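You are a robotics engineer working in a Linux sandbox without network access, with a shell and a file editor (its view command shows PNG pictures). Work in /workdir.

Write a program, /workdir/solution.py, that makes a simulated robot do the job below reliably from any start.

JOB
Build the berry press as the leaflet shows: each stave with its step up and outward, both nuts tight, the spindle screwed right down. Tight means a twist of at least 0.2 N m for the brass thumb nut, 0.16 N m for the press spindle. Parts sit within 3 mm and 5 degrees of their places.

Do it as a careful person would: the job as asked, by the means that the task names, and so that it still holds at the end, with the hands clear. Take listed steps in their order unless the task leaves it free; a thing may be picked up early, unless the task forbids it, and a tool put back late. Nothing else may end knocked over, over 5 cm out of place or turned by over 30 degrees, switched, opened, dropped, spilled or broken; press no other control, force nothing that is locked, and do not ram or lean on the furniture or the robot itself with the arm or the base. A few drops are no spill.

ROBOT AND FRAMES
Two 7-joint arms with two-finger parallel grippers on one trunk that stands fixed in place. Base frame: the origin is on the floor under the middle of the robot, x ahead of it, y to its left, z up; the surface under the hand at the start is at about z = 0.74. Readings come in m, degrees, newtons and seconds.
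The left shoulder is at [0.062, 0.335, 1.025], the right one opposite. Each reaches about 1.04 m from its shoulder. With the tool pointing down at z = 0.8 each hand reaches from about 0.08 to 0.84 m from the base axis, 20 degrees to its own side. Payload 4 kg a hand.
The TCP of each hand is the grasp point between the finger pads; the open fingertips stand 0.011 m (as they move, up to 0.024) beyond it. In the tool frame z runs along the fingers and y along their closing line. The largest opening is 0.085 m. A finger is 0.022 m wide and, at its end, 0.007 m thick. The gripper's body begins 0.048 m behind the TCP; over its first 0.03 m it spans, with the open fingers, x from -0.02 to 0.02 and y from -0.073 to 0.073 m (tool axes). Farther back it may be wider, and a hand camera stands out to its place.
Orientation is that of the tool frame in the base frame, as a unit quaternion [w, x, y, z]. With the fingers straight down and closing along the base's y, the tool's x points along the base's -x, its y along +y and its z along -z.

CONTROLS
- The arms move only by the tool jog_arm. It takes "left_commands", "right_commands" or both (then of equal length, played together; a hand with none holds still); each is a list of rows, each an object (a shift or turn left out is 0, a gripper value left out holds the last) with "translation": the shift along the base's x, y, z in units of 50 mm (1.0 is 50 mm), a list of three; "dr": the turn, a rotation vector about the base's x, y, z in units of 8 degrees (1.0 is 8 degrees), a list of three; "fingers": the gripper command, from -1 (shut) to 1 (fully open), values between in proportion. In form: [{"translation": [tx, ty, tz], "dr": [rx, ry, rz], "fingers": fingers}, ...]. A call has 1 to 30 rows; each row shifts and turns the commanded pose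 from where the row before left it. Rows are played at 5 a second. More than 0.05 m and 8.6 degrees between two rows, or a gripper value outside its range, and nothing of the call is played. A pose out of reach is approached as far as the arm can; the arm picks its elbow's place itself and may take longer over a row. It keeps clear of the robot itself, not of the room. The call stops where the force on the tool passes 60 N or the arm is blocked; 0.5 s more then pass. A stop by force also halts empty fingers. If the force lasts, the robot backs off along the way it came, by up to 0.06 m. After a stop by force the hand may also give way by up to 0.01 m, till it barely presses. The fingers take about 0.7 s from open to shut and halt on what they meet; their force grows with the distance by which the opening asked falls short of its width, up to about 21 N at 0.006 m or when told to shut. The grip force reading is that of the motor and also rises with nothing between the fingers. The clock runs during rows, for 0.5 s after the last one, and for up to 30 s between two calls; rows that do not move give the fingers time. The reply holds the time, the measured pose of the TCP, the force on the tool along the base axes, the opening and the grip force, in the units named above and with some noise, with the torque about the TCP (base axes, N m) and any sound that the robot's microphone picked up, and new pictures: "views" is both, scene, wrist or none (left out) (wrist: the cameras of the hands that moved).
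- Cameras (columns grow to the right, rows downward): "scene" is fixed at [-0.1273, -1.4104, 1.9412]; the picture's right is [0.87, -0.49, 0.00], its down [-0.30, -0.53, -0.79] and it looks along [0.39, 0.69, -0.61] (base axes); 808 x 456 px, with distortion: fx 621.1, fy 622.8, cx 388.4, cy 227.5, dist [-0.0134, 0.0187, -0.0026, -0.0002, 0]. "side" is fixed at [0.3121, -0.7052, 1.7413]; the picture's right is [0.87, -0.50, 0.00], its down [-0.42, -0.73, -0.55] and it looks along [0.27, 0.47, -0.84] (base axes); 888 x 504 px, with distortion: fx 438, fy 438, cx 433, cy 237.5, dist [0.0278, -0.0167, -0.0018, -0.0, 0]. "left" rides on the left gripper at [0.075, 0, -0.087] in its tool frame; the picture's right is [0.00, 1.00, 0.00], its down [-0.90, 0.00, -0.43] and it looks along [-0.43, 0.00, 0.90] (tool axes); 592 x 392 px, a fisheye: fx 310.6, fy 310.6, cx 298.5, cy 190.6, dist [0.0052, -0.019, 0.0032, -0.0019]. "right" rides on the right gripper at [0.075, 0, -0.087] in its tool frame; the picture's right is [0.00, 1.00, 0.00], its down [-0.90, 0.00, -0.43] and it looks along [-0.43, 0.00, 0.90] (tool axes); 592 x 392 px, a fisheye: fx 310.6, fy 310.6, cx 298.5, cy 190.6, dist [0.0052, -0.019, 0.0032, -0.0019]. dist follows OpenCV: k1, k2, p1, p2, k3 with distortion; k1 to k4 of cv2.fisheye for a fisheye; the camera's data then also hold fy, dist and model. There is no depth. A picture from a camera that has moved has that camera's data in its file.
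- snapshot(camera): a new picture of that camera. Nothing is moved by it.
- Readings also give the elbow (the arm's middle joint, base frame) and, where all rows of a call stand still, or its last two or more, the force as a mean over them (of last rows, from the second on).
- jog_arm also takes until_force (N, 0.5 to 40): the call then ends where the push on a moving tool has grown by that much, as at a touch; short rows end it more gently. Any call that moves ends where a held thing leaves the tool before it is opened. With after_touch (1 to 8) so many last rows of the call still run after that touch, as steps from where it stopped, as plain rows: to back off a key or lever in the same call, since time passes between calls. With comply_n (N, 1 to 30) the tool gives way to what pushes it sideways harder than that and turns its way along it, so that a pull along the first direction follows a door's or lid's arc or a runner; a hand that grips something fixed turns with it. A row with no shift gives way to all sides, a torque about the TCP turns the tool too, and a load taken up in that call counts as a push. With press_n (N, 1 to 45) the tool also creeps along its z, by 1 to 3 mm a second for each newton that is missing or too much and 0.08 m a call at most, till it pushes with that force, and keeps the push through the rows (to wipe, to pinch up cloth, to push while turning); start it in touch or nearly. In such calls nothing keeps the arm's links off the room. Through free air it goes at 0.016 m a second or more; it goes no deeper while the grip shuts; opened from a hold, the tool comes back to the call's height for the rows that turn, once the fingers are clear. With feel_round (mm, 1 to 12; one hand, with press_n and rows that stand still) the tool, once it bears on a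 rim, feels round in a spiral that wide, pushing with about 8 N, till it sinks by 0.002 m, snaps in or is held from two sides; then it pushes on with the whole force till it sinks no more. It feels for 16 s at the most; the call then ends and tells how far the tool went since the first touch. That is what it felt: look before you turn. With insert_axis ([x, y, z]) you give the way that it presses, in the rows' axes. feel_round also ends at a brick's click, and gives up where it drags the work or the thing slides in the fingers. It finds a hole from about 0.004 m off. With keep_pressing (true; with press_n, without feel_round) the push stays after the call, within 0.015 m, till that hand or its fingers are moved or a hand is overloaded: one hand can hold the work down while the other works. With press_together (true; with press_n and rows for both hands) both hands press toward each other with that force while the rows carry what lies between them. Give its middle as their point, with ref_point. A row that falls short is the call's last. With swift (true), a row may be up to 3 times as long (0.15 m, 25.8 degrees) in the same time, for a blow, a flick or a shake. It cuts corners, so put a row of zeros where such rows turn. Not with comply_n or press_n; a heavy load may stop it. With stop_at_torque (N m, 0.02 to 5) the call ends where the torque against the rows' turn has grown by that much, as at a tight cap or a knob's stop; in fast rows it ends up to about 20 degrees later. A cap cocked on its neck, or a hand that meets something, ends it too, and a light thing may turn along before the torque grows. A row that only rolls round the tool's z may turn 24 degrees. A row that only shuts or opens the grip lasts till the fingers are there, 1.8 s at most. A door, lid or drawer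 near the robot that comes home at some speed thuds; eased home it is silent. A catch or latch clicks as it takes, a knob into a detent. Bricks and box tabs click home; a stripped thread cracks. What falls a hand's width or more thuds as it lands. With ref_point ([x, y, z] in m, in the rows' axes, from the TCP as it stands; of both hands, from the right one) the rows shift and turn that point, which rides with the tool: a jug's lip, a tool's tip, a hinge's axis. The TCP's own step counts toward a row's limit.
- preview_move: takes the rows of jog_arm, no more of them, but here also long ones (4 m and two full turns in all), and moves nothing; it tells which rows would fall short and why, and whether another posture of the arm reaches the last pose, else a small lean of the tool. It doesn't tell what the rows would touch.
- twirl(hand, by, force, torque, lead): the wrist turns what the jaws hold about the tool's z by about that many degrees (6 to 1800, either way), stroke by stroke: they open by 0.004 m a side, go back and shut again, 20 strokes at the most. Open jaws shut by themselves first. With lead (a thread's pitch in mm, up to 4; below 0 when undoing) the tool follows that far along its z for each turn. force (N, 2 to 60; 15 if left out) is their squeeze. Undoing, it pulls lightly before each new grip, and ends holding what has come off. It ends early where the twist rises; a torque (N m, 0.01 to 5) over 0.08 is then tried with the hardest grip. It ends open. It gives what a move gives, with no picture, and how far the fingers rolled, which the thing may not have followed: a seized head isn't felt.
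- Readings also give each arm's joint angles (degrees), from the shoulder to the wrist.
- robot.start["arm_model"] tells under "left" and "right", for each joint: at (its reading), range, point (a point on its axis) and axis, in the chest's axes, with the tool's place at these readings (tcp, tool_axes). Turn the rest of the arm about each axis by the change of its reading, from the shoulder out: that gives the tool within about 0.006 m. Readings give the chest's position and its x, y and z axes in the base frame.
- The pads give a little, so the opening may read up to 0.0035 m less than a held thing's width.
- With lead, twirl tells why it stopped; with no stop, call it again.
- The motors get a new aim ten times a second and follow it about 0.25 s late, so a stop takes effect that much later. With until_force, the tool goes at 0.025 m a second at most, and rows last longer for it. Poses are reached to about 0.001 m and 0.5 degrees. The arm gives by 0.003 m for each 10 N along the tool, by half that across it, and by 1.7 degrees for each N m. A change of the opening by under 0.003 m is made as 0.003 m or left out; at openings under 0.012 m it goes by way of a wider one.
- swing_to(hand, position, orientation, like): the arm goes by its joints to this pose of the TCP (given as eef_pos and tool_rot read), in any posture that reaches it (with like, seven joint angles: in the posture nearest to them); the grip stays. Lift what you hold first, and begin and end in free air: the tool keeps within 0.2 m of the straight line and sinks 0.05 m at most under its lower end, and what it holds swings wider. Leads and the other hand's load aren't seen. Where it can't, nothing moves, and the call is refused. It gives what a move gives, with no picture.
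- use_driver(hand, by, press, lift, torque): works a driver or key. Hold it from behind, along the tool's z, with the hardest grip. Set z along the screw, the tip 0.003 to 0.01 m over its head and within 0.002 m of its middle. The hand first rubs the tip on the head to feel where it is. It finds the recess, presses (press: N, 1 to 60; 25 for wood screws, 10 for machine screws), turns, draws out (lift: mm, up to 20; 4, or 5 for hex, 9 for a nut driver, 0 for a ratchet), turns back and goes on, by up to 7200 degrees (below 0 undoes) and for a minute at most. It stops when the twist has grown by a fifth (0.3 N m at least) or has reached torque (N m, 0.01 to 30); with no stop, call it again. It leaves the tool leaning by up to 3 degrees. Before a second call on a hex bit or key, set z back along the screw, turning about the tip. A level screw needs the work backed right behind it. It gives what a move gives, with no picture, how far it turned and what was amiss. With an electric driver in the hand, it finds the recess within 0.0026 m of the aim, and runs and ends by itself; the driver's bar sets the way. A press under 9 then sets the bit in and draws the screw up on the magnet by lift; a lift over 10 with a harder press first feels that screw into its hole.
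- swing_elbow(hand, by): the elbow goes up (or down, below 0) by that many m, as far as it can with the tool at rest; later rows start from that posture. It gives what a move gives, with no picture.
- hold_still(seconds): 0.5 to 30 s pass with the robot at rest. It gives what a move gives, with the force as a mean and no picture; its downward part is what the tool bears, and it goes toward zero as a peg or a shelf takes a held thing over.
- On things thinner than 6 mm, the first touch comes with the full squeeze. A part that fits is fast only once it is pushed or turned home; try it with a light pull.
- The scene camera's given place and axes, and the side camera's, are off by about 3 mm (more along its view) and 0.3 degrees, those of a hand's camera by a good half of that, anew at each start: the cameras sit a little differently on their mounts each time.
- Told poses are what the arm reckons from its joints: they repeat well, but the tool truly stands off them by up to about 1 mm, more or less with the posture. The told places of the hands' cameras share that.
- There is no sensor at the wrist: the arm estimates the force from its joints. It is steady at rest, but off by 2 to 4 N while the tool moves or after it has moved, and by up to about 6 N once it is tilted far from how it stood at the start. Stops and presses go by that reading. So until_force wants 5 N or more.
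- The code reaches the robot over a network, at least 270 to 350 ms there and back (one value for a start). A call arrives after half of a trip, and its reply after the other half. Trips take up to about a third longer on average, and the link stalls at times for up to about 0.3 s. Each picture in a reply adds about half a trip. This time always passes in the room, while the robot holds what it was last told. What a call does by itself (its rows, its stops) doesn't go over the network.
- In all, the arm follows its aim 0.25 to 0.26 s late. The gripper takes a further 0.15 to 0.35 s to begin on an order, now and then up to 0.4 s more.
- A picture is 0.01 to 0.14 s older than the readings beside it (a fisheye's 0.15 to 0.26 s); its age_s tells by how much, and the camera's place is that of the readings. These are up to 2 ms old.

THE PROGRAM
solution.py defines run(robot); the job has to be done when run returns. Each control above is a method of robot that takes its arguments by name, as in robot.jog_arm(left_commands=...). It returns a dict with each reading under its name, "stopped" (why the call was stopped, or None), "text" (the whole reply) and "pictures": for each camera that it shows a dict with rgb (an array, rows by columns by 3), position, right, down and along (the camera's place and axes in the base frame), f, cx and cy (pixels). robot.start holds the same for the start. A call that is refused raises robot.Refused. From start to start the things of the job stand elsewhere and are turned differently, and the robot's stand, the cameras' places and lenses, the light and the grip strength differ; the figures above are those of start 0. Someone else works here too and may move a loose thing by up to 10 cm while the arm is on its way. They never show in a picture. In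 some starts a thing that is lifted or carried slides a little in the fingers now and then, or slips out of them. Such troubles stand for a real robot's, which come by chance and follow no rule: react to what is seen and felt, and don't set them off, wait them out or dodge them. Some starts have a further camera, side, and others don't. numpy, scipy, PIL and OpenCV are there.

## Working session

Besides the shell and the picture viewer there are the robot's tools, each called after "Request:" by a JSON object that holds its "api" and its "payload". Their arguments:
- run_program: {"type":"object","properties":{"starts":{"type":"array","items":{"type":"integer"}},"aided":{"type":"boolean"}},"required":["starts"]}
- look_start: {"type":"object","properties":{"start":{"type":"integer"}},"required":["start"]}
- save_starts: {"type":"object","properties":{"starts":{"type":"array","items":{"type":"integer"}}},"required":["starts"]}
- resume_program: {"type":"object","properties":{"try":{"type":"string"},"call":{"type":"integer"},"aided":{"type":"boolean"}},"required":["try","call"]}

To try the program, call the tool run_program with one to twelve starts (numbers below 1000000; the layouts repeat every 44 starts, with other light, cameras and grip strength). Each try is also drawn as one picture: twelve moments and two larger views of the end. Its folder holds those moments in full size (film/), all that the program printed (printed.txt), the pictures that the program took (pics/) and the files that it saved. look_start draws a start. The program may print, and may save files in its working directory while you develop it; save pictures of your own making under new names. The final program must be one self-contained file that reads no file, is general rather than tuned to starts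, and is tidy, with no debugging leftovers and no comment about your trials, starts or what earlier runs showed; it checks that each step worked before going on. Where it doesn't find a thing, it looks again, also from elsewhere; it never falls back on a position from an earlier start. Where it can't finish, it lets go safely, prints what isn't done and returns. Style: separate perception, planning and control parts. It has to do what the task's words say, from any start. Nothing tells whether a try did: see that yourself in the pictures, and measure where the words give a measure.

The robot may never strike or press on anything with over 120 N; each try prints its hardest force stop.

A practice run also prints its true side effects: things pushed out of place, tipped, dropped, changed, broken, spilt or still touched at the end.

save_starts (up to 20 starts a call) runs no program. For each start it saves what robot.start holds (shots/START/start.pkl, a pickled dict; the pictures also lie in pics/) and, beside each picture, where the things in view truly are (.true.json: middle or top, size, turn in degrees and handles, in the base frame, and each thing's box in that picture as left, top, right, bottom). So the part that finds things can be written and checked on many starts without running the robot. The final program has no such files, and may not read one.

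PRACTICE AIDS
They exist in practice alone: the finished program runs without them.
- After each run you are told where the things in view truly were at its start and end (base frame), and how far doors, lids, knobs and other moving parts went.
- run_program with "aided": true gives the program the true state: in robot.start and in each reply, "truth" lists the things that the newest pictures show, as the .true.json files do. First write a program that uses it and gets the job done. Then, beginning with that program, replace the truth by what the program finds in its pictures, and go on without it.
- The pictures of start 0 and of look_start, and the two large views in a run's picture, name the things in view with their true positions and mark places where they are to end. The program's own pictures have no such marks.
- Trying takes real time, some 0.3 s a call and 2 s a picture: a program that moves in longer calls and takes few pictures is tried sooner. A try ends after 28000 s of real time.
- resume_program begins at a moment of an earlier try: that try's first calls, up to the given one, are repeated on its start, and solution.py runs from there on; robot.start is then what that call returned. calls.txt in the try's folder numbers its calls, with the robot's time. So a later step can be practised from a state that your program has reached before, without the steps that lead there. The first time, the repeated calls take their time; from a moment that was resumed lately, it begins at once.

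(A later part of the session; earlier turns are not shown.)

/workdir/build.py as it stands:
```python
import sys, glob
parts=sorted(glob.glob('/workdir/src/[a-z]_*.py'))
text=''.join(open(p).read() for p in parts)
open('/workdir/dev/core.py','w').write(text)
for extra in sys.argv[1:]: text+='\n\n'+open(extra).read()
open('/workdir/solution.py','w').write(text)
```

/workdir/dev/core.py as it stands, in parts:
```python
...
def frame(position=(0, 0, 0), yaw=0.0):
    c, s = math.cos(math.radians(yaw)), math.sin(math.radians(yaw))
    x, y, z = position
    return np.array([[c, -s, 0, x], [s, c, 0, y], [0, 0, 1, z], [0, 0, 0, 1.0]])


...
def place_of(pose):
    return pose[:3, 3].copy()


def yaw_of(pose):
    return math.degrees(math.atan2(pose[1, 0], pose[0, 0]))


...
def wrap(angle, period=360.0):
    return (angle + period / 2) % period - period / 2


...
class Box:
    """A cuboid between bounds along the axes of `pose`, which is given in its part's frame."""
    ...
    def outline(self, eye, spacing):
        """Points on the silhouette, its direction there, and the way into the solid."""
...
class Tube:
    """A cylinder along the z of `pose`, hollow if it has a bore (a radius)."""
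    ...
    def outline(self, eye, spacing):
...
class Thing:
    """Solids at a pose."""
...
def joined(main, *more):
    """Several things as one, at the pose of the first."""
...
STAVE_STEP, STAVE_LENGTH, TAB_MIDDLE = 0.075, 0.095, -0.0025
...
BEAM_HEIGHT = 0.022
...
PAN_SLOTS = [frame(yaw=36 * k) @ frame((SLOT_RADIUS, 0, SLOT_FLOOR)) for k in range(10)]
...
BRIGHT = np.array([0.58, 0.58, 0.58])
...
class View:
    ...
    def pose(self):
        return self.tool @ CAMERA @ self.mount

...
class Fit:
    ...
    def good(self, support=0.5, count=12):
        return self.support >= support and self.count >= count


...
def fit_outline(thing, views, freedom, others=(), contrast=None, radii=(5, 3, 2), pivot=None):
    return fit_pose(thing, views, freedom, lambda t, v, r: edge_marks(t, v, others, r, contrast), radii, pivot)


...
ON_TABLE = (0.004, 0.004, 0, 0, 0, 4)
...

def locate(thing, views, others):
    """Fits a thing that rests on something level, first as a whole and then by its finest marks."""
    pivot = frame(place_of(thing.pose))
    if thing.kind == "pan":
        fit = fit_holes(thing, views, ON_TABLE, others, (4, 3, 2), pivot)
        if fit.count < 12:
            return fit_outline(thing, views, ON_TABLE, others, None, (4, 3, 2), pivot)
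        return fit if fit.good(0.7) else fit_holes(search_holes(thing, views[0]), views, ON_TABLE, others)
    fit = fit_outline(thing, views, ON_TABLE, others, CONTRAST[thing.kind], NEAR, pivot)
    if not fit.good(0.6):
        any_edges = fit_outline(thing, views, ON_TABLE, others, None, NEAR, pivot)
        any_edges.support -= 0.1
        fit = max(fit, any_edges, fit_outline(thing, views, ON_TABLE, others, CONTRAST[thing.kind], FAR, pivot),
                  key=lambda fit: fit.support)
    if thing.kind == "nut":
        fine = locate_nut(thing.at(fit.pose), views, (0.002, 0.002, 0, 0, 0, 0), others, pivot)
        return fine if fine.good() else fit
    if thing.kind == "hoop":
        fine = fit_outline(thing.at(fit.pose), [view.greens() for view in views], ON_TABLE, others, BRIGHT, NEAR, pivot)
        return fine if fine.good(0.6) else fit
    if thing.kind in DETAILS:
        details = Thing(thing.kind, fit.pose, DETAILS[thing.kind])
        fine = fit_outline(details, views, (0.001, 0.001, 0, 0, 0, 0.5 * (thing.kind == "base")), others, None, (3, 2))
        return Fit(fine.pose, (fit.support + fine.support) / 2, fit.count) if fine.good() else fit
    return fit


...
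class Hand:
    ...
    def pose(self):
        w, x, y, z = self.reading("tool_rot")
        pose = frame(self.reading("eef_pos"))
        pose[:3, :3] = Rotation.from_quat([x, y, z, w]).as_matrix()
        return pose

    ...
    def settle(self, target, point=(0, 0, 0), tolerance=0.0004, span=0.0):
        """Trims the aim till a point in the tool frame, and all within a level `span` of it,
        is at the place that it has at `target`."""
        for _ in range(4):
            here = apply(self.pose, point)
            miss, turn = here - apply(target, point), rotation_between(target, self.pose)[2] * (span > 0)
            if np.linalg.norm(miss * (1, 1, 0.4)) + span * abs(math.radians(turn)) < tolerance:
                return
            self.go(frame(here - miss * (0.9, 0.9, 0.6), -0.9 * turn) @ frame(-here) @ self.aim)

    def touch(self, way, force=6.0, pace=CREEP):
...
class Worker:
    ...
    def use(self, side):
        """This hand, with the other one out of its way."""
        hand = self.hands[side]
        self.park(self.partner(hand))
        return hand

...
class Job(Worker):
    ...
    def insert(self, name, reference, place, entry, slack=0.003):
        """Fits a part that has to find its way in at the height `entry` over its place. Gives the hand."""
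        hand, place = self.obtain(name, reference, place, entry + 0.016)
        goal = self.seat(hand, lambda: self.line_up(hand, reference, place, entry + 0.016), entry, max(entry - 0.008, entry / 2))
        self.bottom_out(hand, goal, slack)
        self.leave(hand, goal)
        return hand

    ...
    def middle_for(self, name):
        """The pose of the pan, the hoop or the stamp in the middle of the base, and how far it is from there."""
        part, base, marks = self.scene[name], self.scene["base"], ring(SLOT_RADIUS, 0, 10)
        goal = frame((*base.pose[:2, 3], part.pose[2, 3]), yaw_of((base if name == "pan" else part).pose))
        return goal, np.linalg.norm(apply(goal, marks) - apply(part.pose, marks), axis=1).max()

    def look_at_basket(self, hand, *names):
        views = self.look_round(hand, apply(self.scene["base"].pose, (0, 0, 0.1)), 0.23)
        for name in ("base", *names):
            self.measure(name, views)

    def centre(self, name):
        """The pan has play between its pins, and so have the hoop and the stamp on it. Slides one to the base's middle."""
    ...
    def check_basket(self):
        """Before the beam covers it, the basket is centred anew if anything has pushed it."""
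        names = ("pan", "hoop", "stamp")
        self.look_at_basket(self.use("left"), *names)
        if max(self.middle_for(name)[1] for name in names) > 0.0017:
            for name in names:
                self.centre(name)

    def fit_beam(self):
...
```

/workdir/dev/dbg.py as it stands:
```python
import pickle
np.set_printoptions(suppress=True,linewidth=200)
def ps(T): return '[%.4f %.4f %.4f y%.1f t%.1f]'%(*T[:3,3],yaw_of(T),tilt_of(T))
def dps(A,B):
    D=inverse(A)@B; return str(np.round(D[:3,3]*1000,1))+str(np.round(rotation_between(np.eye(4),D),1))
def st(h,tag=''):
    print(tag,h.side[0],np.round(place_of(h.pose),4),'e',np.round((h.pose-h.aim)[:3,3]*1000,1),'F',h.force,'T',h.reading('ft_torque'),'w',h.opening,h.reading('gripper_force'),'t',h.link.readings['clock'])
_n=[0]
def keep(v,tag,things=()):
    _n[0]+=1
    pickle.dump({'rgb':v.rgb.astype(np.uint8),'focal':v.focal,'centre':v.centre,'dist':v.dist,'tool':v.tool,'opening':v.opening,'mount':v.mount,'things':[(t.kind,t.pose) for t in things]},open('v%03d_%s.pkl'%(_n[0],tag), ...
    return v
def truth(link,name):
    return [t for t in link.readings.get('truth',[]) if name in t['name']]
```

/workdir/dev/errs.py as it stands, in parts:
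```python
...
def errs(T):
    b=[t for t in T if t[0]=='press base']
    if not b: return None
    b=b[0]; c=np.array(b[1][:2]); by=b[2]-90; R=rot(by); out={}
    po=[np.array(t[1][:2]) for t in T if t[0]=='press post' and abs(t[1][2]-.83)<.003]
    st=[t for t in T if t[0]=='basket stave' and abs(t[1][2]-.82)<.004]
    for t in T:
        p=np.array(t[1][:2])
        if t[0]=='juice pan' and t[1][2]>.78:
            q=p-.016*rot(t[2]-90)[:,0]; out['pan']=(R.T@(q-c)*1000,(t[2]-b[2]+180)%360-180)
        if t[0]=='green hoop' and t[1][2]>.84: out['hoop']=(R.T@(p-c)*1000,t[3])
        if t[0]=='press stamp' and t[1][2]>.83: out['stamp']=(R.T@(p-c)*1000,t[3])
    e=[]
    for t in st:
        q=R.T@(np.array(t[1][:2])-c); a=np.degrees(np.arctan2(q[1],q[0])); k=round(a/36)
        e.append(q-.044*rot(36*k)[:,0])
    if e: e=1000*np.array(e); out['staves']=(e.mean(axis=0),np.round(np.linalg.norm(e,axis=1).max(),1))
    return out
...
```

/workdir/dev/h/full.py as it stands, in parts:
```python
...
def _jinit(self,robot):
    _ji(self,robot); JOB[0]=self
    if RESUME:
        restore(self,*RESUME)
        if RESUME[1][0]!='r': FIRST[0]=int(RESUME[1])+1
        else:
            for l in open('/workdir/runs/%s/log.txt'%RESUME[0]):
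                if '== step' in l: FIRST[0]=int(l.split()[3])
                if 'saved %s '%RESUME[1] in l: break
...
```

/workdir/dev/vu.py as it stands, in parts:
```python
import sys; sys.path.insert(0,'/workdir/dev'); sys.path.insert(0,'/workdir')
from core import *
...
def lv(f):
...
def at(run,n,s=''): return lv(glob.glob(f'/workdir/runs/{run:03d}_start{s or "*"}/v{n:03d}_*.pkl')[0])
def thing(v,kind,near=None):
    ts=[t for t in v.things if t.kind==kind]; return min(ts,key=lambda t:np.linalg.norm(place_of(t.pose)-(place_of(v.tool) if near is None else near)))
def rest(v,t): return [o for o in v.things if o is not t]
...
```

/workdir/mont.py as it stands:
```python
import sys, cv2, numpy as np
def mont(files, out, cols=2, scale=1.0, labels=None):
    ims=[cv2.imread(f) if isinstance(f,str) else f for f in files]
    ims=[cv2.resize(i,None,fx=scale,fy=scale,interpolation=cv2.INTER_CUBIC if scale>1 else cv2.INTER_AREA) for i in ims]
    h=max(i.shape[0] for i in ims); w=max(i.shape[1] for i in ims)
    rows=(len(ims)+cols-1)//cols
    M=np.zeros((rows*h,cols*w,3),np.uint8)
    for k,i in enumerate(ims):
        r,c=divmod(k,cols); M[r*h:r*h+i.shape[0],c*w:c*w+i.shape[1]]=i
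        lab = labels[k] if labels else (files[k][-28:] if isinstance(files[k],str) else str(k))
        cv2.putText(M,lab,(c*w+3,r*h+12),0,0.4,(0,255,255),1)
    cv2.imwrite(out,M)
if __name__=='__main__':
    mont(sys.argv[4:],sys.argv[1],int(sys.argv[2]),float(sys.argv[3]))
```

View /workdir/v/a.png

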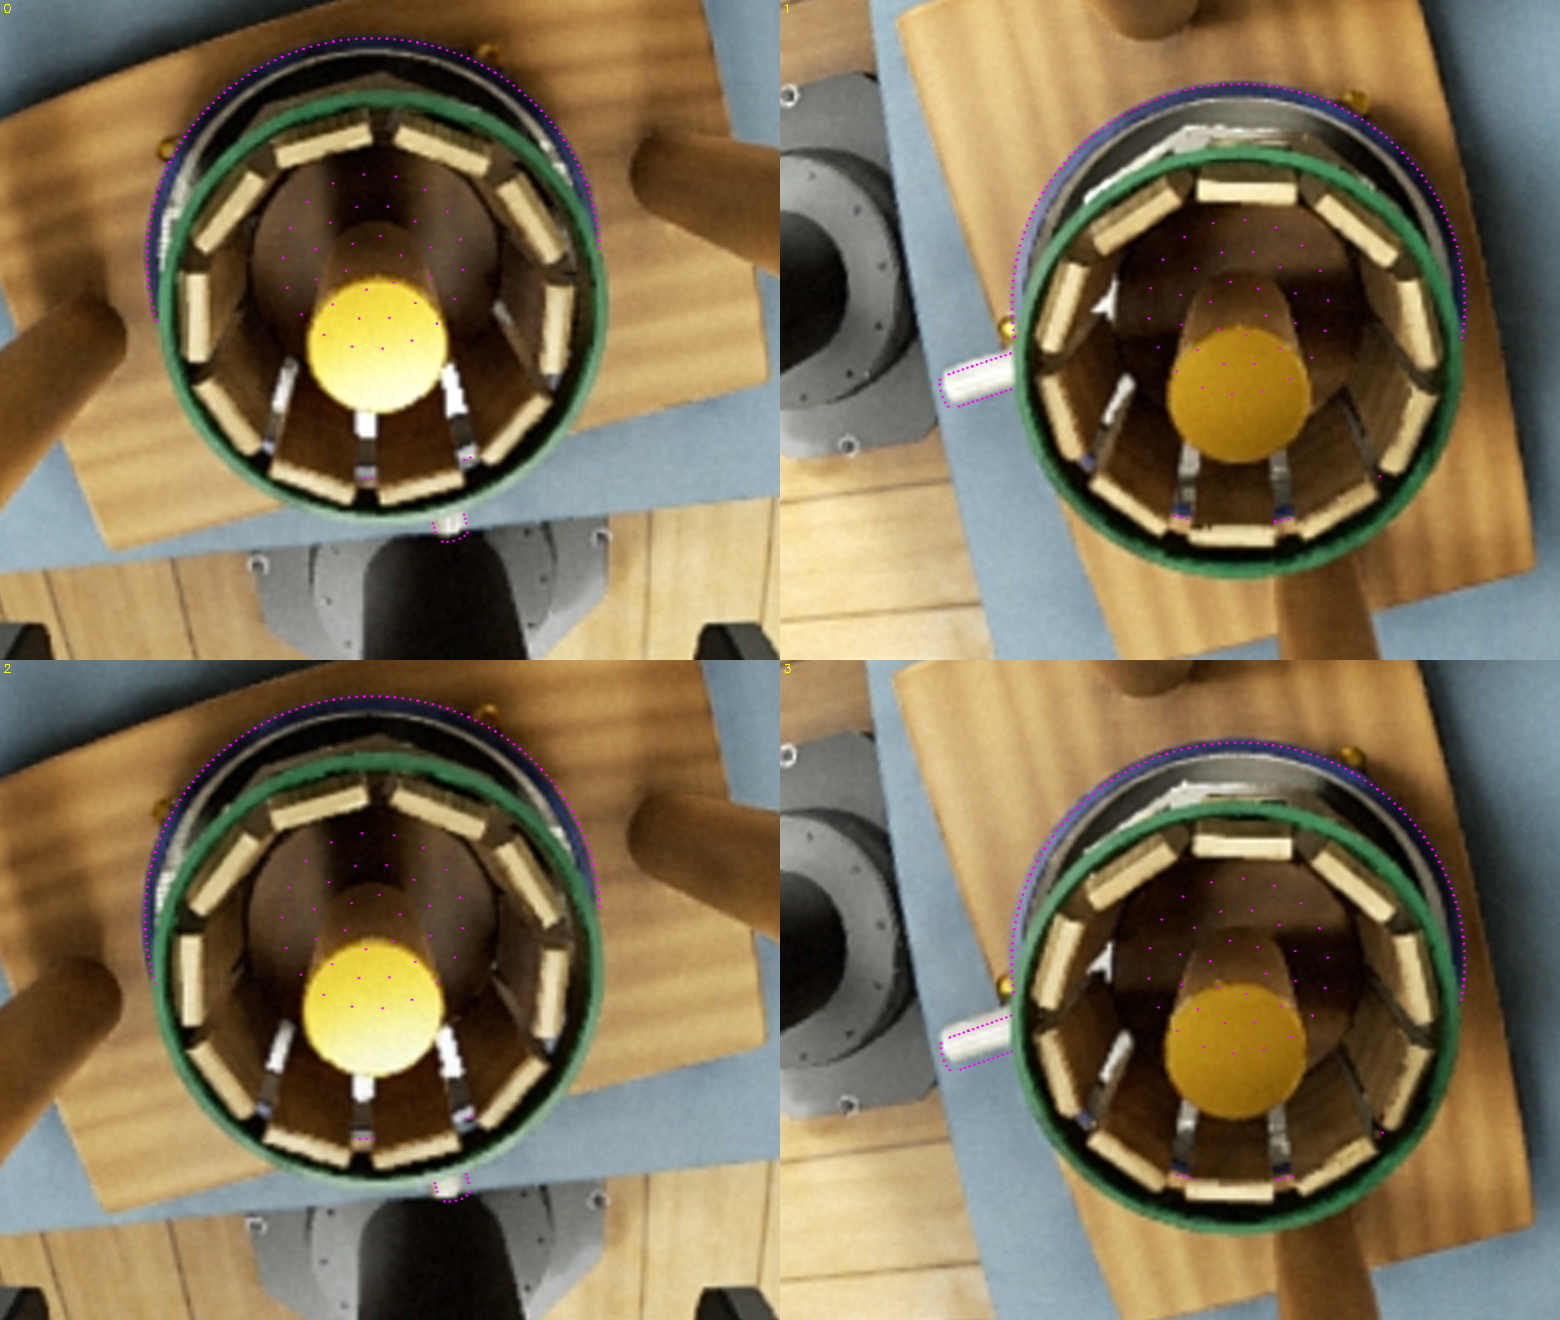

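```bash
cd /workdir; grep -n "^def fit_outline" -B2 -A50 src/c_vision.py; grep -n "^def visible_outline" -A30 src/c_vision.py; grep -n '"pan":' -A6 src/b_shapes.py; grep -n "STAVE_FACES\|def filled_rack" -A5 src/b_shapes.py | head -50
```

```text
253-
254-
255:def fit_outline(thing, views, freedom, others=(), contrast=None, radii=(5, 3, 2), pivot=None):
256-    return fit_pose(thing, views, freedom, lambda t, v, r: edge_marks(t, v, others, r, contrast), radii, pivot)
257-
258-
259-def fit_holes(pan, views, freedom, others=(), radii=(3, 2), pivot=None):
260-    return fit_pose(pan, views, freedom, lambda t, v, r: spot_marks(t, v, others, r, PAN_HOLES, 0.003), radii, pivot)
261-
262-
263-def search_holes(pan, view):
264-    """The pan, shifted by up to 15 mm and turned by up to 30 degrees so that its holes fall on dark spots."""
265-    depth = np.clip(spot_map(view, 0.003, place_of(pan.pose)), -0.05, 0.08) * view.free
266-    span = np.arange(-0.015, 0.0151, 0.00075)
267-    shifts = np.stack(np.meshgrid(span, span, [0]), axis=-1).reshape(-1, 1, 3)
268-    turns = np.arange(-30, 31, 2)
269-    scores = np.array([view.sample(depth, view.project(apply(pan.pose, shifts + apply(frame(yaw=turn), PAN_HOLES)))).sum(axis=1)
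270-                       for turn in turns])
271-    turn, shift = np.unravel_index(scores.argmax(), scores.shape)
272-    return pan.at(pan.pose @ frame(shifts[shift, 0], turns[turn]))
273-
274-
275-def turned_by_spout(pan, views, others):
276-    """The pan's holes look alike every 60 degrees. Its spout and the bright webs between its slots tell its true pose."""
277-    def merit(turn):
278-        pose = pan.pose @ frame(yaw=turn)
279-        hiding, webs = [pan.at(pose), *others], apply(pose, ring(SLOT_RADIUS, PAN_PLATE + 0.0005, 10, 18))
280-        colours = np.vstack([view.sample(view.rgb, view.project(webs))[view.shows(webs, hiding)] for view in views])
281-        spout = fit_outline(Thing("pan", pose, [SPOUT]), views, (0.001, 0.001, 0, 0, 0, 0), hiding, None, (3, 2))
282-        return np.log(colours + 8).sum() / (colours.size + 1) + 2 * spout.support - abs(turn) / 500
283-
284-    return pan.pose @ frame(yaw=max(range(-120, 181, 60), key=merit))
285-
286-
287-def calibrate_mount(views, pan, others):
288-    """The camera's true seat on the hand and the pan's pose, from views of its holes with the hand turned."""
289-    seen = []
290-    for view in views:
291-        fit = fit_holes(search_holes(pan, view), [view], (0.004, 0.004, 0.002, 0, 0, 3), others)
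292-        if fit.good(0.7, 40):
293-            points = apply(fit.pose, PAN_HOLES)
294-            shown = view.shows(points + 0.0005 * UP, [pan.at(fit.pose), *others])
295-            seen.append((view, PAN_HOLES[shown], find_spots(view, points[shown], 0.003, 2)[0]))
296-            pan = pan.at(frame((*fit.pose[:2, 3], pan.pose[2, 3]), yaw_of(fit.pose)))
297-    if len(seen) < 3:
298-        raise Trouble("the pan's holes were not seen well enough")
299-    spread = np.array([0.002, 0.002, 0.003, 0.2, 0.2, 0.2])
300-
301-    def pan_pose(x):
302-        return pan.pose @ frame((x[6] * 0.001, x[7] * 0.001, 0), x[8])
303-
304-    def misses(x):
305-        mount = nudge(x[:6] * spread)
117:def visible_outline(thing, view, others):
118-    """Points on the thing's silhouette, about one for every two pixels of it, with their image normals pointing inward."""
119-    spacing = max(0.0012, 0.007 * np.linalg.norm(place_of(thing.pose) - view.eye))
120-    points, normals = [np.zeros((0, 3))], [np.zeros((0, 2))]
121-    for solid in thing.solids:
122-        place = thing.pose @ solid.pose
123-        rows = solid.outline(apply(inverse(place), view.eye), spacing) if solid.paint else []
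124-        if not len(rows):
125-            continue
126-        point = apply(place, rows[:, 0])
127-        tangent, inward = rows[:, 1] @ place[:3, :3].T, rows[:, 2] @ place[:3, :3].T
128-        keep = view.shows(point - 0.0002 * inward, [thing, *others])
129-        behind = thing.entries(view.eye, point - 0.0006 * inward - view.eye)
130-        for other, entry in zip(thing.solids, behind):
131-            if other is not solid and other.paint == solid.paint:
132-                keep &= ~np.isfinite(entry)
133-        pixel = view.project(point)
134-        along = view.project(point + 0.1 * spacing * tangent) - pixel
135-        normal = unit(np.stack([-along[:, 1], along[:, 0]], axis=1))
136-        normal *= np.where(np.sum(normal * (view.project(point + 1e-4 * inward) - pixel), axis=1) < 0, -1, 1)[:, None]
137-        counts = np.diff(np.cumsum(keep * np.minimum(2, 5 * np.linalg.norm(along, axis=1))).round(), prepend=0).astype(int)
138-        points.append(point.repeat(counts, axis=0))
139-        normals.append(normal.repeat(counts, axis=0))
140-    return np.vstack(points), np.vstack(normals)
141-
142-
143-def find_edges(view, pixels, normals, radius, contrast):
144-    """The strongest colour step along each normal: its offset in pixels and its strength."""
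145-    offsets = np.arange(-radius - 1.5, radius + 1.75, 0.5)
146-    line = pixels[:, None] + offsets[None, :, None] * normals[:, None]
147-    along = np.stack([normals[:, 1], -normals[:, 0]], axis=1)[:, None]
32:    "pan": [Tube(PAN_RADIUS, (0, PAN_HEIGHT), "enamel", bore=PAN_RADIUS - PAN_WALL),
33-            Tube(0.053, (0, PAN_PLATE)), Tube(PAN_RADIUS - PAN_WALL, (0, 0.003)), SPOUT],
34-    "stave": [Box((-0.006, 0.006), (-0.01, 0.01), (0, STAVE_STEP), "pale"),
35-              Box((-0.006, 0.001), (-0.01, 0.01), (STAVE_STEP, STAVE_LENGTH - 0.003), "pale"),
36-              Box((-0.006, -0.002), (-0.01, 0.01), (STAVE_LENGTH - 0.003, STAVE_LENGTH), "pale")],
37-    "hoop": [Tube(HOOP_RADIUS, (0, HOOP_HEIGHT), "green", bore=HOOP_RADIUS - HOOP_WALL)],
38-    "stamp": [Tube(0.036, (0, 0.012), "wood"), Tube(0.014, (0.012, STAMP_HEIGHT), "wood")],
--
98:    yaws = {"pan": (0,), "stave": (0,), "beam": (0, 180)}.get(kind, range(0, 360, 30))
99-    return [pose @ frame(yaw=yaw) for yaw in yaws]
100-
101-
102-def fingertip(opening):
103-    """How far the fingertips stand beyond the TCP; they swing forward as they shut."""
104-    return math.sqrt(0.0575 ** 2 - (opening / 2 - 0.0057) ** 2) - 0.033
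71:STAVE_FACES = [Box((0.001, 0.006), (-0.01, 0.01), (STAVE_STEP, STAVE_STEP + 0.0001), "ledge"),
72-               Box((0.006, 0.0061), (-0.01, 0.01), (0, STAVE_STEP), "front"),
73-               Box((-0.0061, -0.006), (-0.01, 0.01), (0, STAVE_LENGTH), "back")]
74-BUSH = Tube(0.012, (BEAM_HEIGHT, BEAM_HEIGHT + 0.0001), "brass", bore=0.0063)
75-BUSH_RIM = Tube(0.012, (BEAM_HEIGHT, BEAM_HEIGHT + 0.0001), "brass")
76-STAMP_CAP = Tube(0.014, (STAMP_HEIGHT - 0.0001, STAMP_HEIGHT), "brass")
--
79:TELLTALES = {"stave": STAVE_FACES, "beam": [BUSH], "nut": NUT_FACES}
80-BEAM_HOLES = np.array([(-ROD_Y, 0, 0), (ROD_Y, 0, 0)])
81-RODS = [frame((0, y, 0)) for y in (ROD_Y, -ROD_Y)]
82-ON_BASE = frame((0, 0, BASE_TOP))
83-NUT_PITCH, SPINDLE_PITCH = 0.00125, 0.005
84-MAX_OPENING = 0.085
--
92:def filled_rack(pose, marks=()):
93-    return joined(Thing("rack", pose), *(Thing("stave", pose @ slot, [*SHAPES["stave"], *marks]) for slot in RACK_SLOTS))
94-
95-
96-def turns_of(pose, kind):
97-    """The poses in which a part looks and works just as at `pose`."""
```

```bash
cd /workdir; cat > /tmp/e2.py <<'E'
from vu import *
import ast,re
TOP=Box((-0.006,-0.002),(-0.01,0.01),(STAVE_LENGTH-0.0001,STAVE_LENGTH),"pale")
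def true_ring(T):
    st=np.array([t[1][:2] for t in T if t[0]=='basket stave' and abs(t[1][2]-.82)<.004])
    if len(st)<10: return None
    c=st.mean(axis=0); a=np.arctan2(*(st-c).T[::-1]); return c,np.degrees(np.angle(np.exp(10j*a).mean()))/10
rows=[]
for d in sorted(glob.glob('runs/07[124]_start*')):
    run=int(d[5:8]); s=d.split('start')[1]
    step=None; T=None; calls=[]
    for l in open(d+'/log.txt'):
        if 'TRUTH' in l and (step is None or step<21): T=ast.literal_eval(l[l.index('TRUTH')+6:])
        if '== step' in l: step=int(l.split()[3])
        if step==21 and 'locate pan' in l: calls.append(int(l[1:l.index(']')]))
    if not calls or T is None or true_ring(T) is None: continue
    c,y=true_ring(T)
    fs=sorted(glob.glob(d+'/v*.pkl'),key=lambda f:int(os.path.basename(f)[1:].split('_')[0]))
    vs=[lv(f) for f in fs if calls[0]-6<int(os.path.basename(f)[1:].split('_')[0])<=calls[0]][-2:]
    v=vs[-1]; pan=thing(v,'pan'); others=rest(v,pan)
    out=[]
    for dy in (0,2,-2):
        p=pan.at(pan.pose@frame(yaw=dy))
        f=locate(p,vs,others)
        tops=joined(Thing('pan',f.pose,[]),*(Thing('stave',f.pose@slot,[TOP]) for slot in PAN_SLOTS))
        g=fit_outline(tops,vs,ON_TABLE,[o for o in others if o.kind!='stave'],BRIGHT,(4,3,2),frame(place_of(f.pose)))
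        out+= [wrap(yaw_of(f.pose)-y,36),wrap(yaw_of(g.pose)-y,36)]
    rows.append(out)
    print(run,s,np.round(out,1),np.round(1000*(f.pose[:2,3]-c),1),np.round(1000*(g.pose[:2,3]-c),1),round(g.support,2),g.count)
print(np.mean(rows,axis=0).round(2),np.std(rows,axis=0).round(2))
E
grep -n "^def joined" -A8 src/*.py; cd dev; PYTHONPATH=$PYTHONPATH:. python3 /tmp/e2.py
```

```text
src/a_geometry.py:265:def joined(main, *more):
src/a_geometry.py-266-    """Several things as one, at the pose of the first."""
src/a_geometry.py-267-    solids = list(main.solids)
src/a_geometry.py-268-    for thing in more:
src/a_geometry.py-269-        for solid in map(copy.copy, thing.solids):
src/a_geometry.py-270-            solid.pose = inverse(main.pose) @ thing.pose @ solid.pose
src/a_geometry.py-271-            solids.append(solid)
src/a_geometry.py-272-    return Thing(main.kind, main.pose, solids)
71 100 [ 0.4  0.1  0.4  0.1 -2.7  0.1] [-0.2  1. ] [-0.6  0.9] 0.91 847
71 101 [ 0.7  0.1  0.7  0.1 -2.8  0.1] [0.4 0.2] [0.3 0.3] 0.91 843
71 102 [ 0.3 -0.   0.3 -0.  -4.4 -0. ] [1.  0.8] [0.9 0.7] 0.94 844
71 89 [ 0.1 -0.1  0.1 -0.1  0.1 -0.1] [-0.6  0.3] [-0.6  0.1] 0.8 783
71 90 [ 0.6 -0.6  0.6 -0.6  0.6 -0.6] [-0.2 -0.4] [-0.8 -0.4] 0.83 843
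71 93 [ 0.6  0.5  0.6  0.5 -2.8  0.5] [0.5 1.1] [0.2 1.1] 0.89 848
71 94 [0.4 0.1 0.5 0.1 0.4 0.1] [-0.5  0.7] [-0.7  0.7] 0.84 843
71 95 [0.5 0.1 0.5 0.1 0.5 0.1] [-0.1  0.7] [-0.3  0.8] 0.86 846
71 96 [0.7 0.1 0.7 0.1 0.7 0.1] [0.4 0. ] [0.2 0.1] 0.8 845
71 97 [-0.8  0.1  1.2  0.1 -0.8  0.1] [ 0.2 -0.6] [-0.2 -0.4] 0.85 846
71 98 [0.3 0.1 0.3 0.1 0.2 0.1] [-0.7 -0.1] [-0.6 -0. ] 0.82 847
72 104 [-0.1 -0.1 -0.1 -0.1 -3.  -0.1] [ 1.2 -1. ] [ 0.9 -0.7] 0.9 849
72 105 [ 0.3 -0.1  0.3 -0.1  0.2 -0.1] [-0.1 -0.4] [-0.4 -0.2] 0.81 844
72 106 [0.5 0.4 0.6 0.4 0.5 0.4] [ 0.2 -0.1] [-0.4  0. ] 0.88 845
72 107 [ 0.4 -0.4  0.4 -0.4  0.4 -0.4] [ 0.2 -0.4] [-0.2 -0.3] 0.82 844
72 108 [ 0.3 -0.3  0.4 -0.3  0.3 -0.3] [-0.  -0.4] [-0.1 -0.2] 0.89 843
72 111 [0.5 0.1 0.5 0.1 0.4 0.1] [-0.3 -0.3] [-0.6 -0.2] 0.83 847
72 112 [-0.1  0.2  0.2  0.3 -0.1  0.2] [-0.1 -0.1] [-0.4 -0.2] 0.83 843
72 114 [ 0.4 -0.1  0.4 -0.1  0.4 -0.1] [-0.1 -0.6] [-0.4 -0.3] 0.84 850
74 139 [-0.1 -0.3 -0.1 -0.3 -0.1 -0.3] [ 0.1 -0.2] [ 0.2 -0.1] 0.82 846
74 140 [ 0.2 -0.2  0.2 -0.2  0.1 -0.2] [0.  0.4] [-0.1  0.4] 0.82 845
74 141 [ 0.4 -0.   0.4 -0.   0.4 -0. ] [-0.1  0.1] [-0.3 -0.1] 0.91 843
74 142 [ 0.9 -0.1  0.9 -0.1  0.9 -0.1] [-0.1 -0.2] [-0.1 -0.2] 0.7 845
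74 143 [-0.1 -0.2 -0.1 -0.2 -0.2 -0.2] [-0.7 -1.6] [-0.8 -1.1] 0.9 846
74 144 [ 0.5 -0.   0.5 -0.  -1.5 -0. ] [-0.2 -0.8] [-0.6 -0.7] 0.78 843
74 145 [ 0.3 -0.4  0.3 -0.4 -2.9 -0.4] [-0.4 -0.4] [-0.5 -0.3] 0.84 846
74 146 [0.6 0.  0.6 0.  0.5 0. ] [0.3 1.2] [0.1 1.1] 0.86 845
74 147 [-0.2  0.2 -0.2  0.2 -0.2  0.2] [-0.3  0.3] [-0.4  0.6] 0.78 847
74 148 [-0.2  0.1 -0.2  0.1 -0.2  0.1] [-0.7 -0.7] [-0.8 -0.6] 0.79 847
74 149 [0.3 0.1 3.1 0.1 0.3 0.1] [-0.4 -0.5] [-0.7 -0.5] 0.88 850
74 150 [ 0.1 -0.2  0.1 -0.2  0.1 -0.2] [-0.2 -0.5] [-0.4 -0.5] 0.87 846
[ 0.28 -0.02  0.45 -0.02 -0.47 -0.03] [0.34 0.23 0.57 0.23 1.39 0.23]
```

```bash
cd /workdir; cat > /tmp/p.py <<'E'
import sys; sys.path.insert(0,'/workdir/dev'); from ed import *
sub('b','''BUSH = Tube(0.012, (BEAM_HEIGHT''','''STAVE_TOP = Box((-0.006, -0.002), (-0.01, 0.01), (STAVE_LENGTH - 0.0001, STAVE_LENGTH), "pale")
BUSH = Tube(0.012, (BEAM_HEIGHT''')
sub('d','''def locate(thing, views, others):''','''def locate_basket(pan, views, others):
    """Fits the pan where its holes are covered: its turn by the tops of the staves, its place by its outline."""
    radii, pivot = (4, 3, 2), frame(place_of(pan.pose))
    tops = joined(Thing("pan", pan.pose, []), *(Thing("stave", pan.pose @ slot, [STAVE_TOP]) for slot in PAN_SLOTS))
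    fit = fit_outline(tops, views, ON_TABLE, [thing for thing in others if thing.kind != "stave"], BRIGHT, radii, pivot)
    if not fit.good(0.5):
        return fit_outline(pan, views, ON_TABLE, others, None, radii, pivot)
    turned_pan = pan.at(frame(place_of(pan.pose), yaw_of(fit.pose)))
    return fit_outline(turned_pan, views, (*ON_TABLE[:5], 0), others, None, radii, pivot)


def locate(thing, views, others):''')
sub('d','''            return fit_outline(thing, views, ON_TABLE, others, None, (4, 3, 2), pivot)
        return fit if''','''            return locate_basket(thing, views, others)
        return fit if''')
sub('h','''        self.look_at_basket(self.use("left"), *names)
        if max(self.middle_for(name)[1] for name in names) > 0.0017:
            for name in names:
                self.centre(name)
''','''        for _ in range(4):
            self.look_at_basket(self.use("left"), *names)
            off_middle = [name for name in names if self.middle_for(name)[1] > 0.0017]
            if not off_middle:
                return
            self.centre(off_middle[0])
''')
E
python3 /tmp/p.py; python3 build.py; sed -i 's/^    out=\[\]/    out=[]/' /tmp/e2.py; cd dev; PYTHONPATH=$PYTHONPATH:. python3 /tmp/e2.py | tail -8; cat > /tmp/e3.py <<'E'
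from vu import *
for a,b in ((803,805),(809,811),(830,832),(848,850),(917,919)):
    vs=[at(74,a,142),at(74,b,142)]; v=vs[-1]; pan=thing(v,'pan'); base=thing(v,'base')
    f=locate(pan,vs,rest(v,pan)); g=locate(base,vs,rest(v,base))
    print(b,np.round(1000*(f.pose[:2,3]-g.pose[:2,3]),1),round(yaw_of(f.pose)-yaw_of(g.pose),2),f.support)
E
PYTHONPATH=$PYTHONPATH:. python3 /tmp/e3.py
```

```text
74 144 [-0. -0. -0. -0. -0. -0.] [-0.2 -0.8] [-0.6 -0.7] 0.78 843
74 145 [-0.4 -0.4 -0.4 -0.4 -0.4 -0.4] [-0.4 -0.5] [-0.5 -0.3] 0.84 846
74 146 [0. 0. 0. 0. 0. 0.] [0.3 1.2] [0.1 1.1] 0.86 845
74 147 [0.2 0.2 0.3 0.2 0.2 0.2] [-0.2  0.3] [-0.4  0.6] 0.78 847
74 148 [0.1 0.1 0.1 0.1 0.  0.1] [-0.7 -0.8] [-0.8 -0.6] 0.79 847
74 149 [0.1 0.1 0.1 0.1 0.1 0.1] [-0.4 -0.4] [-0.7 -0.5] 0.88 850
74 150 [-0.2 -0.2 -0.2 -0.2 -0.2 -0.2] [-0.3 -0.6] [-0.4 -0.5] 0.87 846
[-0.03 -0.03 -0.02 -0.03 -0.03 -0.03] [0.23 0.23 0.23 0.23 0.23 0.23]
805 [0.1 0.3] -0.56 0.8548895899053628
811 [0.4 0. ] -0.45 0.9125
832 [-1.6 -0.1] -0.29 0.8840125391849529
850 [0.4 0.3] -0.54 0.9274447949526814
919 [-0.  -0.4] -2.86 0.8746081504702194
```

```bash
cd /workdir/dev; cat > /tmp/e3.py <<'E'
from vu import *
for a,b in ((848,850),(854,856),(873,875),(891,893),(896,898),(917,919)):
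    vs=[at(74,a,142),at(74,b,142)]; v=vs[-1]; pan=thing(v,'pan'); base=thing(v,'base'); hoop=thing(v,'hoop')
    f=locate(pan,vs,rest(v,pan)); g=locate(base,vs,rest(v,base)); h=locate(hoop,vs,rest(v,hoop))
    print(b,np.round(1000*(f.pose[:2,3]-g.pose[:2,3]),1),round(yaw_of(f.pose)-yaw_of(g.pose),2),np.round(1000*(h.pose[:2,3]-g.pose[:2,3]),1),np.round(g.pose[:2,3],4),round(yaw_of(g.pose),1))
E
PYTHONPATH=$PYTHONPATH:. python3 /tmp/e3.py; cd ..; dev/lg.sh 74 142 856 893 | grep -v TRUTH | cut -c1-170; sed -n '856,893p' runs/074_start142/calls.txt | cut -c1-200; grep -n "def reach_for" -A32 src/g_skills.py; grep -n "def settle" -A28 src/f_control.py
```

```text
850 [0.4 0.3] -0.54 [ 0.2 -1.7] [0.4976 0.0207] -170.4
856 [0.4 0. ] -0.61 [ 0.3 -2.3] [0.4983 0.0198] -170.1
875 [-0.6  0.2] -1.35 [-1.1  0.7] [0.4985 0.019 ] -170.3
893 [ 0.1 -0.5] -2.76 [-0.5 -0.5] [0.4984 0.0196] -170.2
898 [ 0.  -0.7] -2.94 [-0.5 -0.6] [0.4985 0.0197] -170.2
919 [-0.  -0.4] -2.86 [-0.5 -0.4] [0.4984 0.0195] -170.3
[856] locate base 2 [-0.5  1.   0. ][0.  0.  0.3] 0.78 719 <measure
[856] locate hoop 2 [0.  0.5 0. ][ 0.   0.  -2.4] 0.88 510 <measure
[863] settle 4 [-0.3  0.4 -0.2] [-0.  -0.1  0. ] [ 0.6 -1.   0.3]
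[864] touch [  0.   0. -22.] False went -22.0 [0.5075 0.0614 0.8795 y-11.4 t179.4] [ 1.9 -0.2  0.8]
[868] settle 2 [ 0.7 -1.   0.5] [0.3 0.1 0.6] [-1.   1.3 -0.6]
[875] locate base 2 [-0.1  0.8  0. ][ 0.   0.  -0.2] 0.75 722 <measure
[875] locate hoop 2 [ 1.1 -0.8  0. ][ 0.   0.  -1.4] 0.95 497 <measure
[882] settle 4 [-0.8  0.3  0.8] [-0.7 -0.2 -0.4] [ 0.1 -0.9  0.1]
[883] touch [  0.   0. -22.] False went -21.6 [0.5306 0.0493 0.8795 y-49.0 t179.7] [ 0.4 -0.8  1.3]
[886] settle 1 [-0.8  0.2 -0.1] [-0.   0.2 -0.4] [ 0.8 -0.2  0. ]
[893] locate base 2 [-0.  -0.5  0. ][0.  0.  0.1] 0.75 722 <measure
[893] locate hoop 2 [0.5 0.5 0. ][ 0.   0.  -4.2] 0.83 512 <measure
856 1790.2 s jog_arm
857 1792.4 s jog_arm
858 1793.9 s jog_arm
859 1794.8 s jog_arm
860 1795.9 s jog_arm
861 1796.9 s jog_arm
862 1798.0 s jog_arm
863 1799.0 s jog_arm
864 1800.7 s jog_arm
865 1806.5 s jog_arm
866 1807.7 s jog_arm
867 1808.7 s jog_arm
868 1809.7 s jog_arm
869 1811.2 s jog_arm
870 1813.0 s jog_arm
871 1816.0 s jog_arm
872 1818.7 s jog_arm
873 1819.9 s jog_arm
874 1823.2 s jog_arm
875 1824.5 s jog_arm
876 1827.0 s jog_arm
877 1829.4 s jog_arm
878 1830.4 s jog_arm
879 1831.4 s jog_arm
880 1832.4 s jog_arm
881 1833.4 s jog_arm
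882 1834.4 s jog_arm
883 1836.1 s jog_arm
884 1841.9 s jog_arm
885 1842.9 s jog_arm
886 1843.9 s jog_arm
887 1845.3 s jog_arm
888 1847.2 s jog_arm
889 1850.0 s jog_arm
890 1851.7 s jog_arm
891 1852.9 s jog_arm
892 1856.3 s jog_arm
893 1857.6 s jog_arm
162:    def reach_for(self, hand, name, grip, look=True):
163-        """Brings the open fingers round a thing, as a rule after a close look at it."""
164-        thing = self.scene[name]
165-        self.adjust(hand, grip.opening)
166-        self.travel(hand, within_reach(hand.side, backed(thing.pose @ grip.pose, HOVER)))
167-        if look:
168-            self.measure(name, [hand.look()])
169-        pose = thing.pose @ grip.pose
170-        near = backed(pose, 0.022)
171-        hand.move(near)
172-        hand.settle(near)
173-        if hand.touch(0.022 * pose[:3, 2], 10, SLOW) and (place_of(pose) - place_of(hand.pose)) @ pose[:3, 2] > 0.003:
174-            hand.move(backed(hand.aim, HOVER), pace=STEADY)
175-            raise Trouble(f"the fingers met something on the way to the {name}")
176-
177-    def close_on(self, hand, name, grip):
178-        hand.set_opening(0)
179-        if not hand.spans(grip.width):
180-            hand.set_opening(grip.opening)
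181-            hand.move(backed(hand.aim, HOVER), pace=STEADY)
182-            raise Trouble(f"the fingers did not get hold of the {name}")
183-        thing, self.scene.handled = self.scene.things.pop(name), name
184-        miss = inverse(hand.pose) @ thing.pose @ grip.pose
185-        held = frame((miss[0, 3], 0, miss[2, 3])) @ inverse(grip.pose)
186-        hand.load, hand.load_name, hand.grip = thing.at(held), name, grip
187-
188-    def take(self, hand, name, grip):
189-        """Grips a thing, lifts it, sees how it sits in the fingers, and puts it back if it sits badly.
190-        If this is not the first try, a mishap even before the grip calls for a close search."""
191-        thing, in_rack = self.scene[name], name in self.scene.riders("rack")
192-        if self.tried_grips:
193-            self.scene.handled = name
194-        self.tried_grips.append((hand.side, thing.pose @ grip.pose))
137:    def settle(self, target, point=(0, 0, 0), tolerance=0.0004, span=0.0):
138-        """Trims the aim till a point in the tool frame, and all within a level `span` of it,
139-        is at the place that it has at `target`."""
140-        for _ in range(4):
141-            here = apply(self.pose, point)
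142-            miss, turn = here - apply(target, point), rotation_between(target, self.pose)[2] * (span > 0)
143-            if np.linalg.norm(miss * (1, 1, 0.4)) + span * abs(math.radians(turn)) < tolerance:
144-                return
145-            self.go(frame(here - miss * (0.9, 0.9, 0.6), -0.9 * turn) @ frame(-here) @ self.aim)
146-
147-    def touch(self, way, force=6.0, pace=CREEP):
148-        """Shifts the hand by `way` or till it meets something. True if it did.
149-        The felt force can jump as the arm sets off, so a stop right there is tried once more."""
150-        start, origin, along = self.aim, self.pose, unit(np.asarray(way, float))
151-        for _ in range(2):
152-            stopped = self.go(shifted(start, way), pace=pace, until_force=force)
153-            if stopped and "row's line" in stopped:
154-                self.aim = shifted(start, along * (along @ (place_of(self.pose) - place_of(start))))
155-            if not stopped or gap(origin, self.pose) > 0.001:
156-                break
157-        return bool(stopped)
158-
159-    def swing(self, target):
160-        """Takes the arm to the target in a posture with the elbow up and the wrist unwound."""
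161-        self.link.call("swing_to", hand=self.side, position=place_of(target).tolist(),
162-                       orientation=quaternion(target), like=easy_joints(self.side, target))
163-        self.aim = target
164-
165-    def roll(self, by, pace, pitch=0.0, **options):
```

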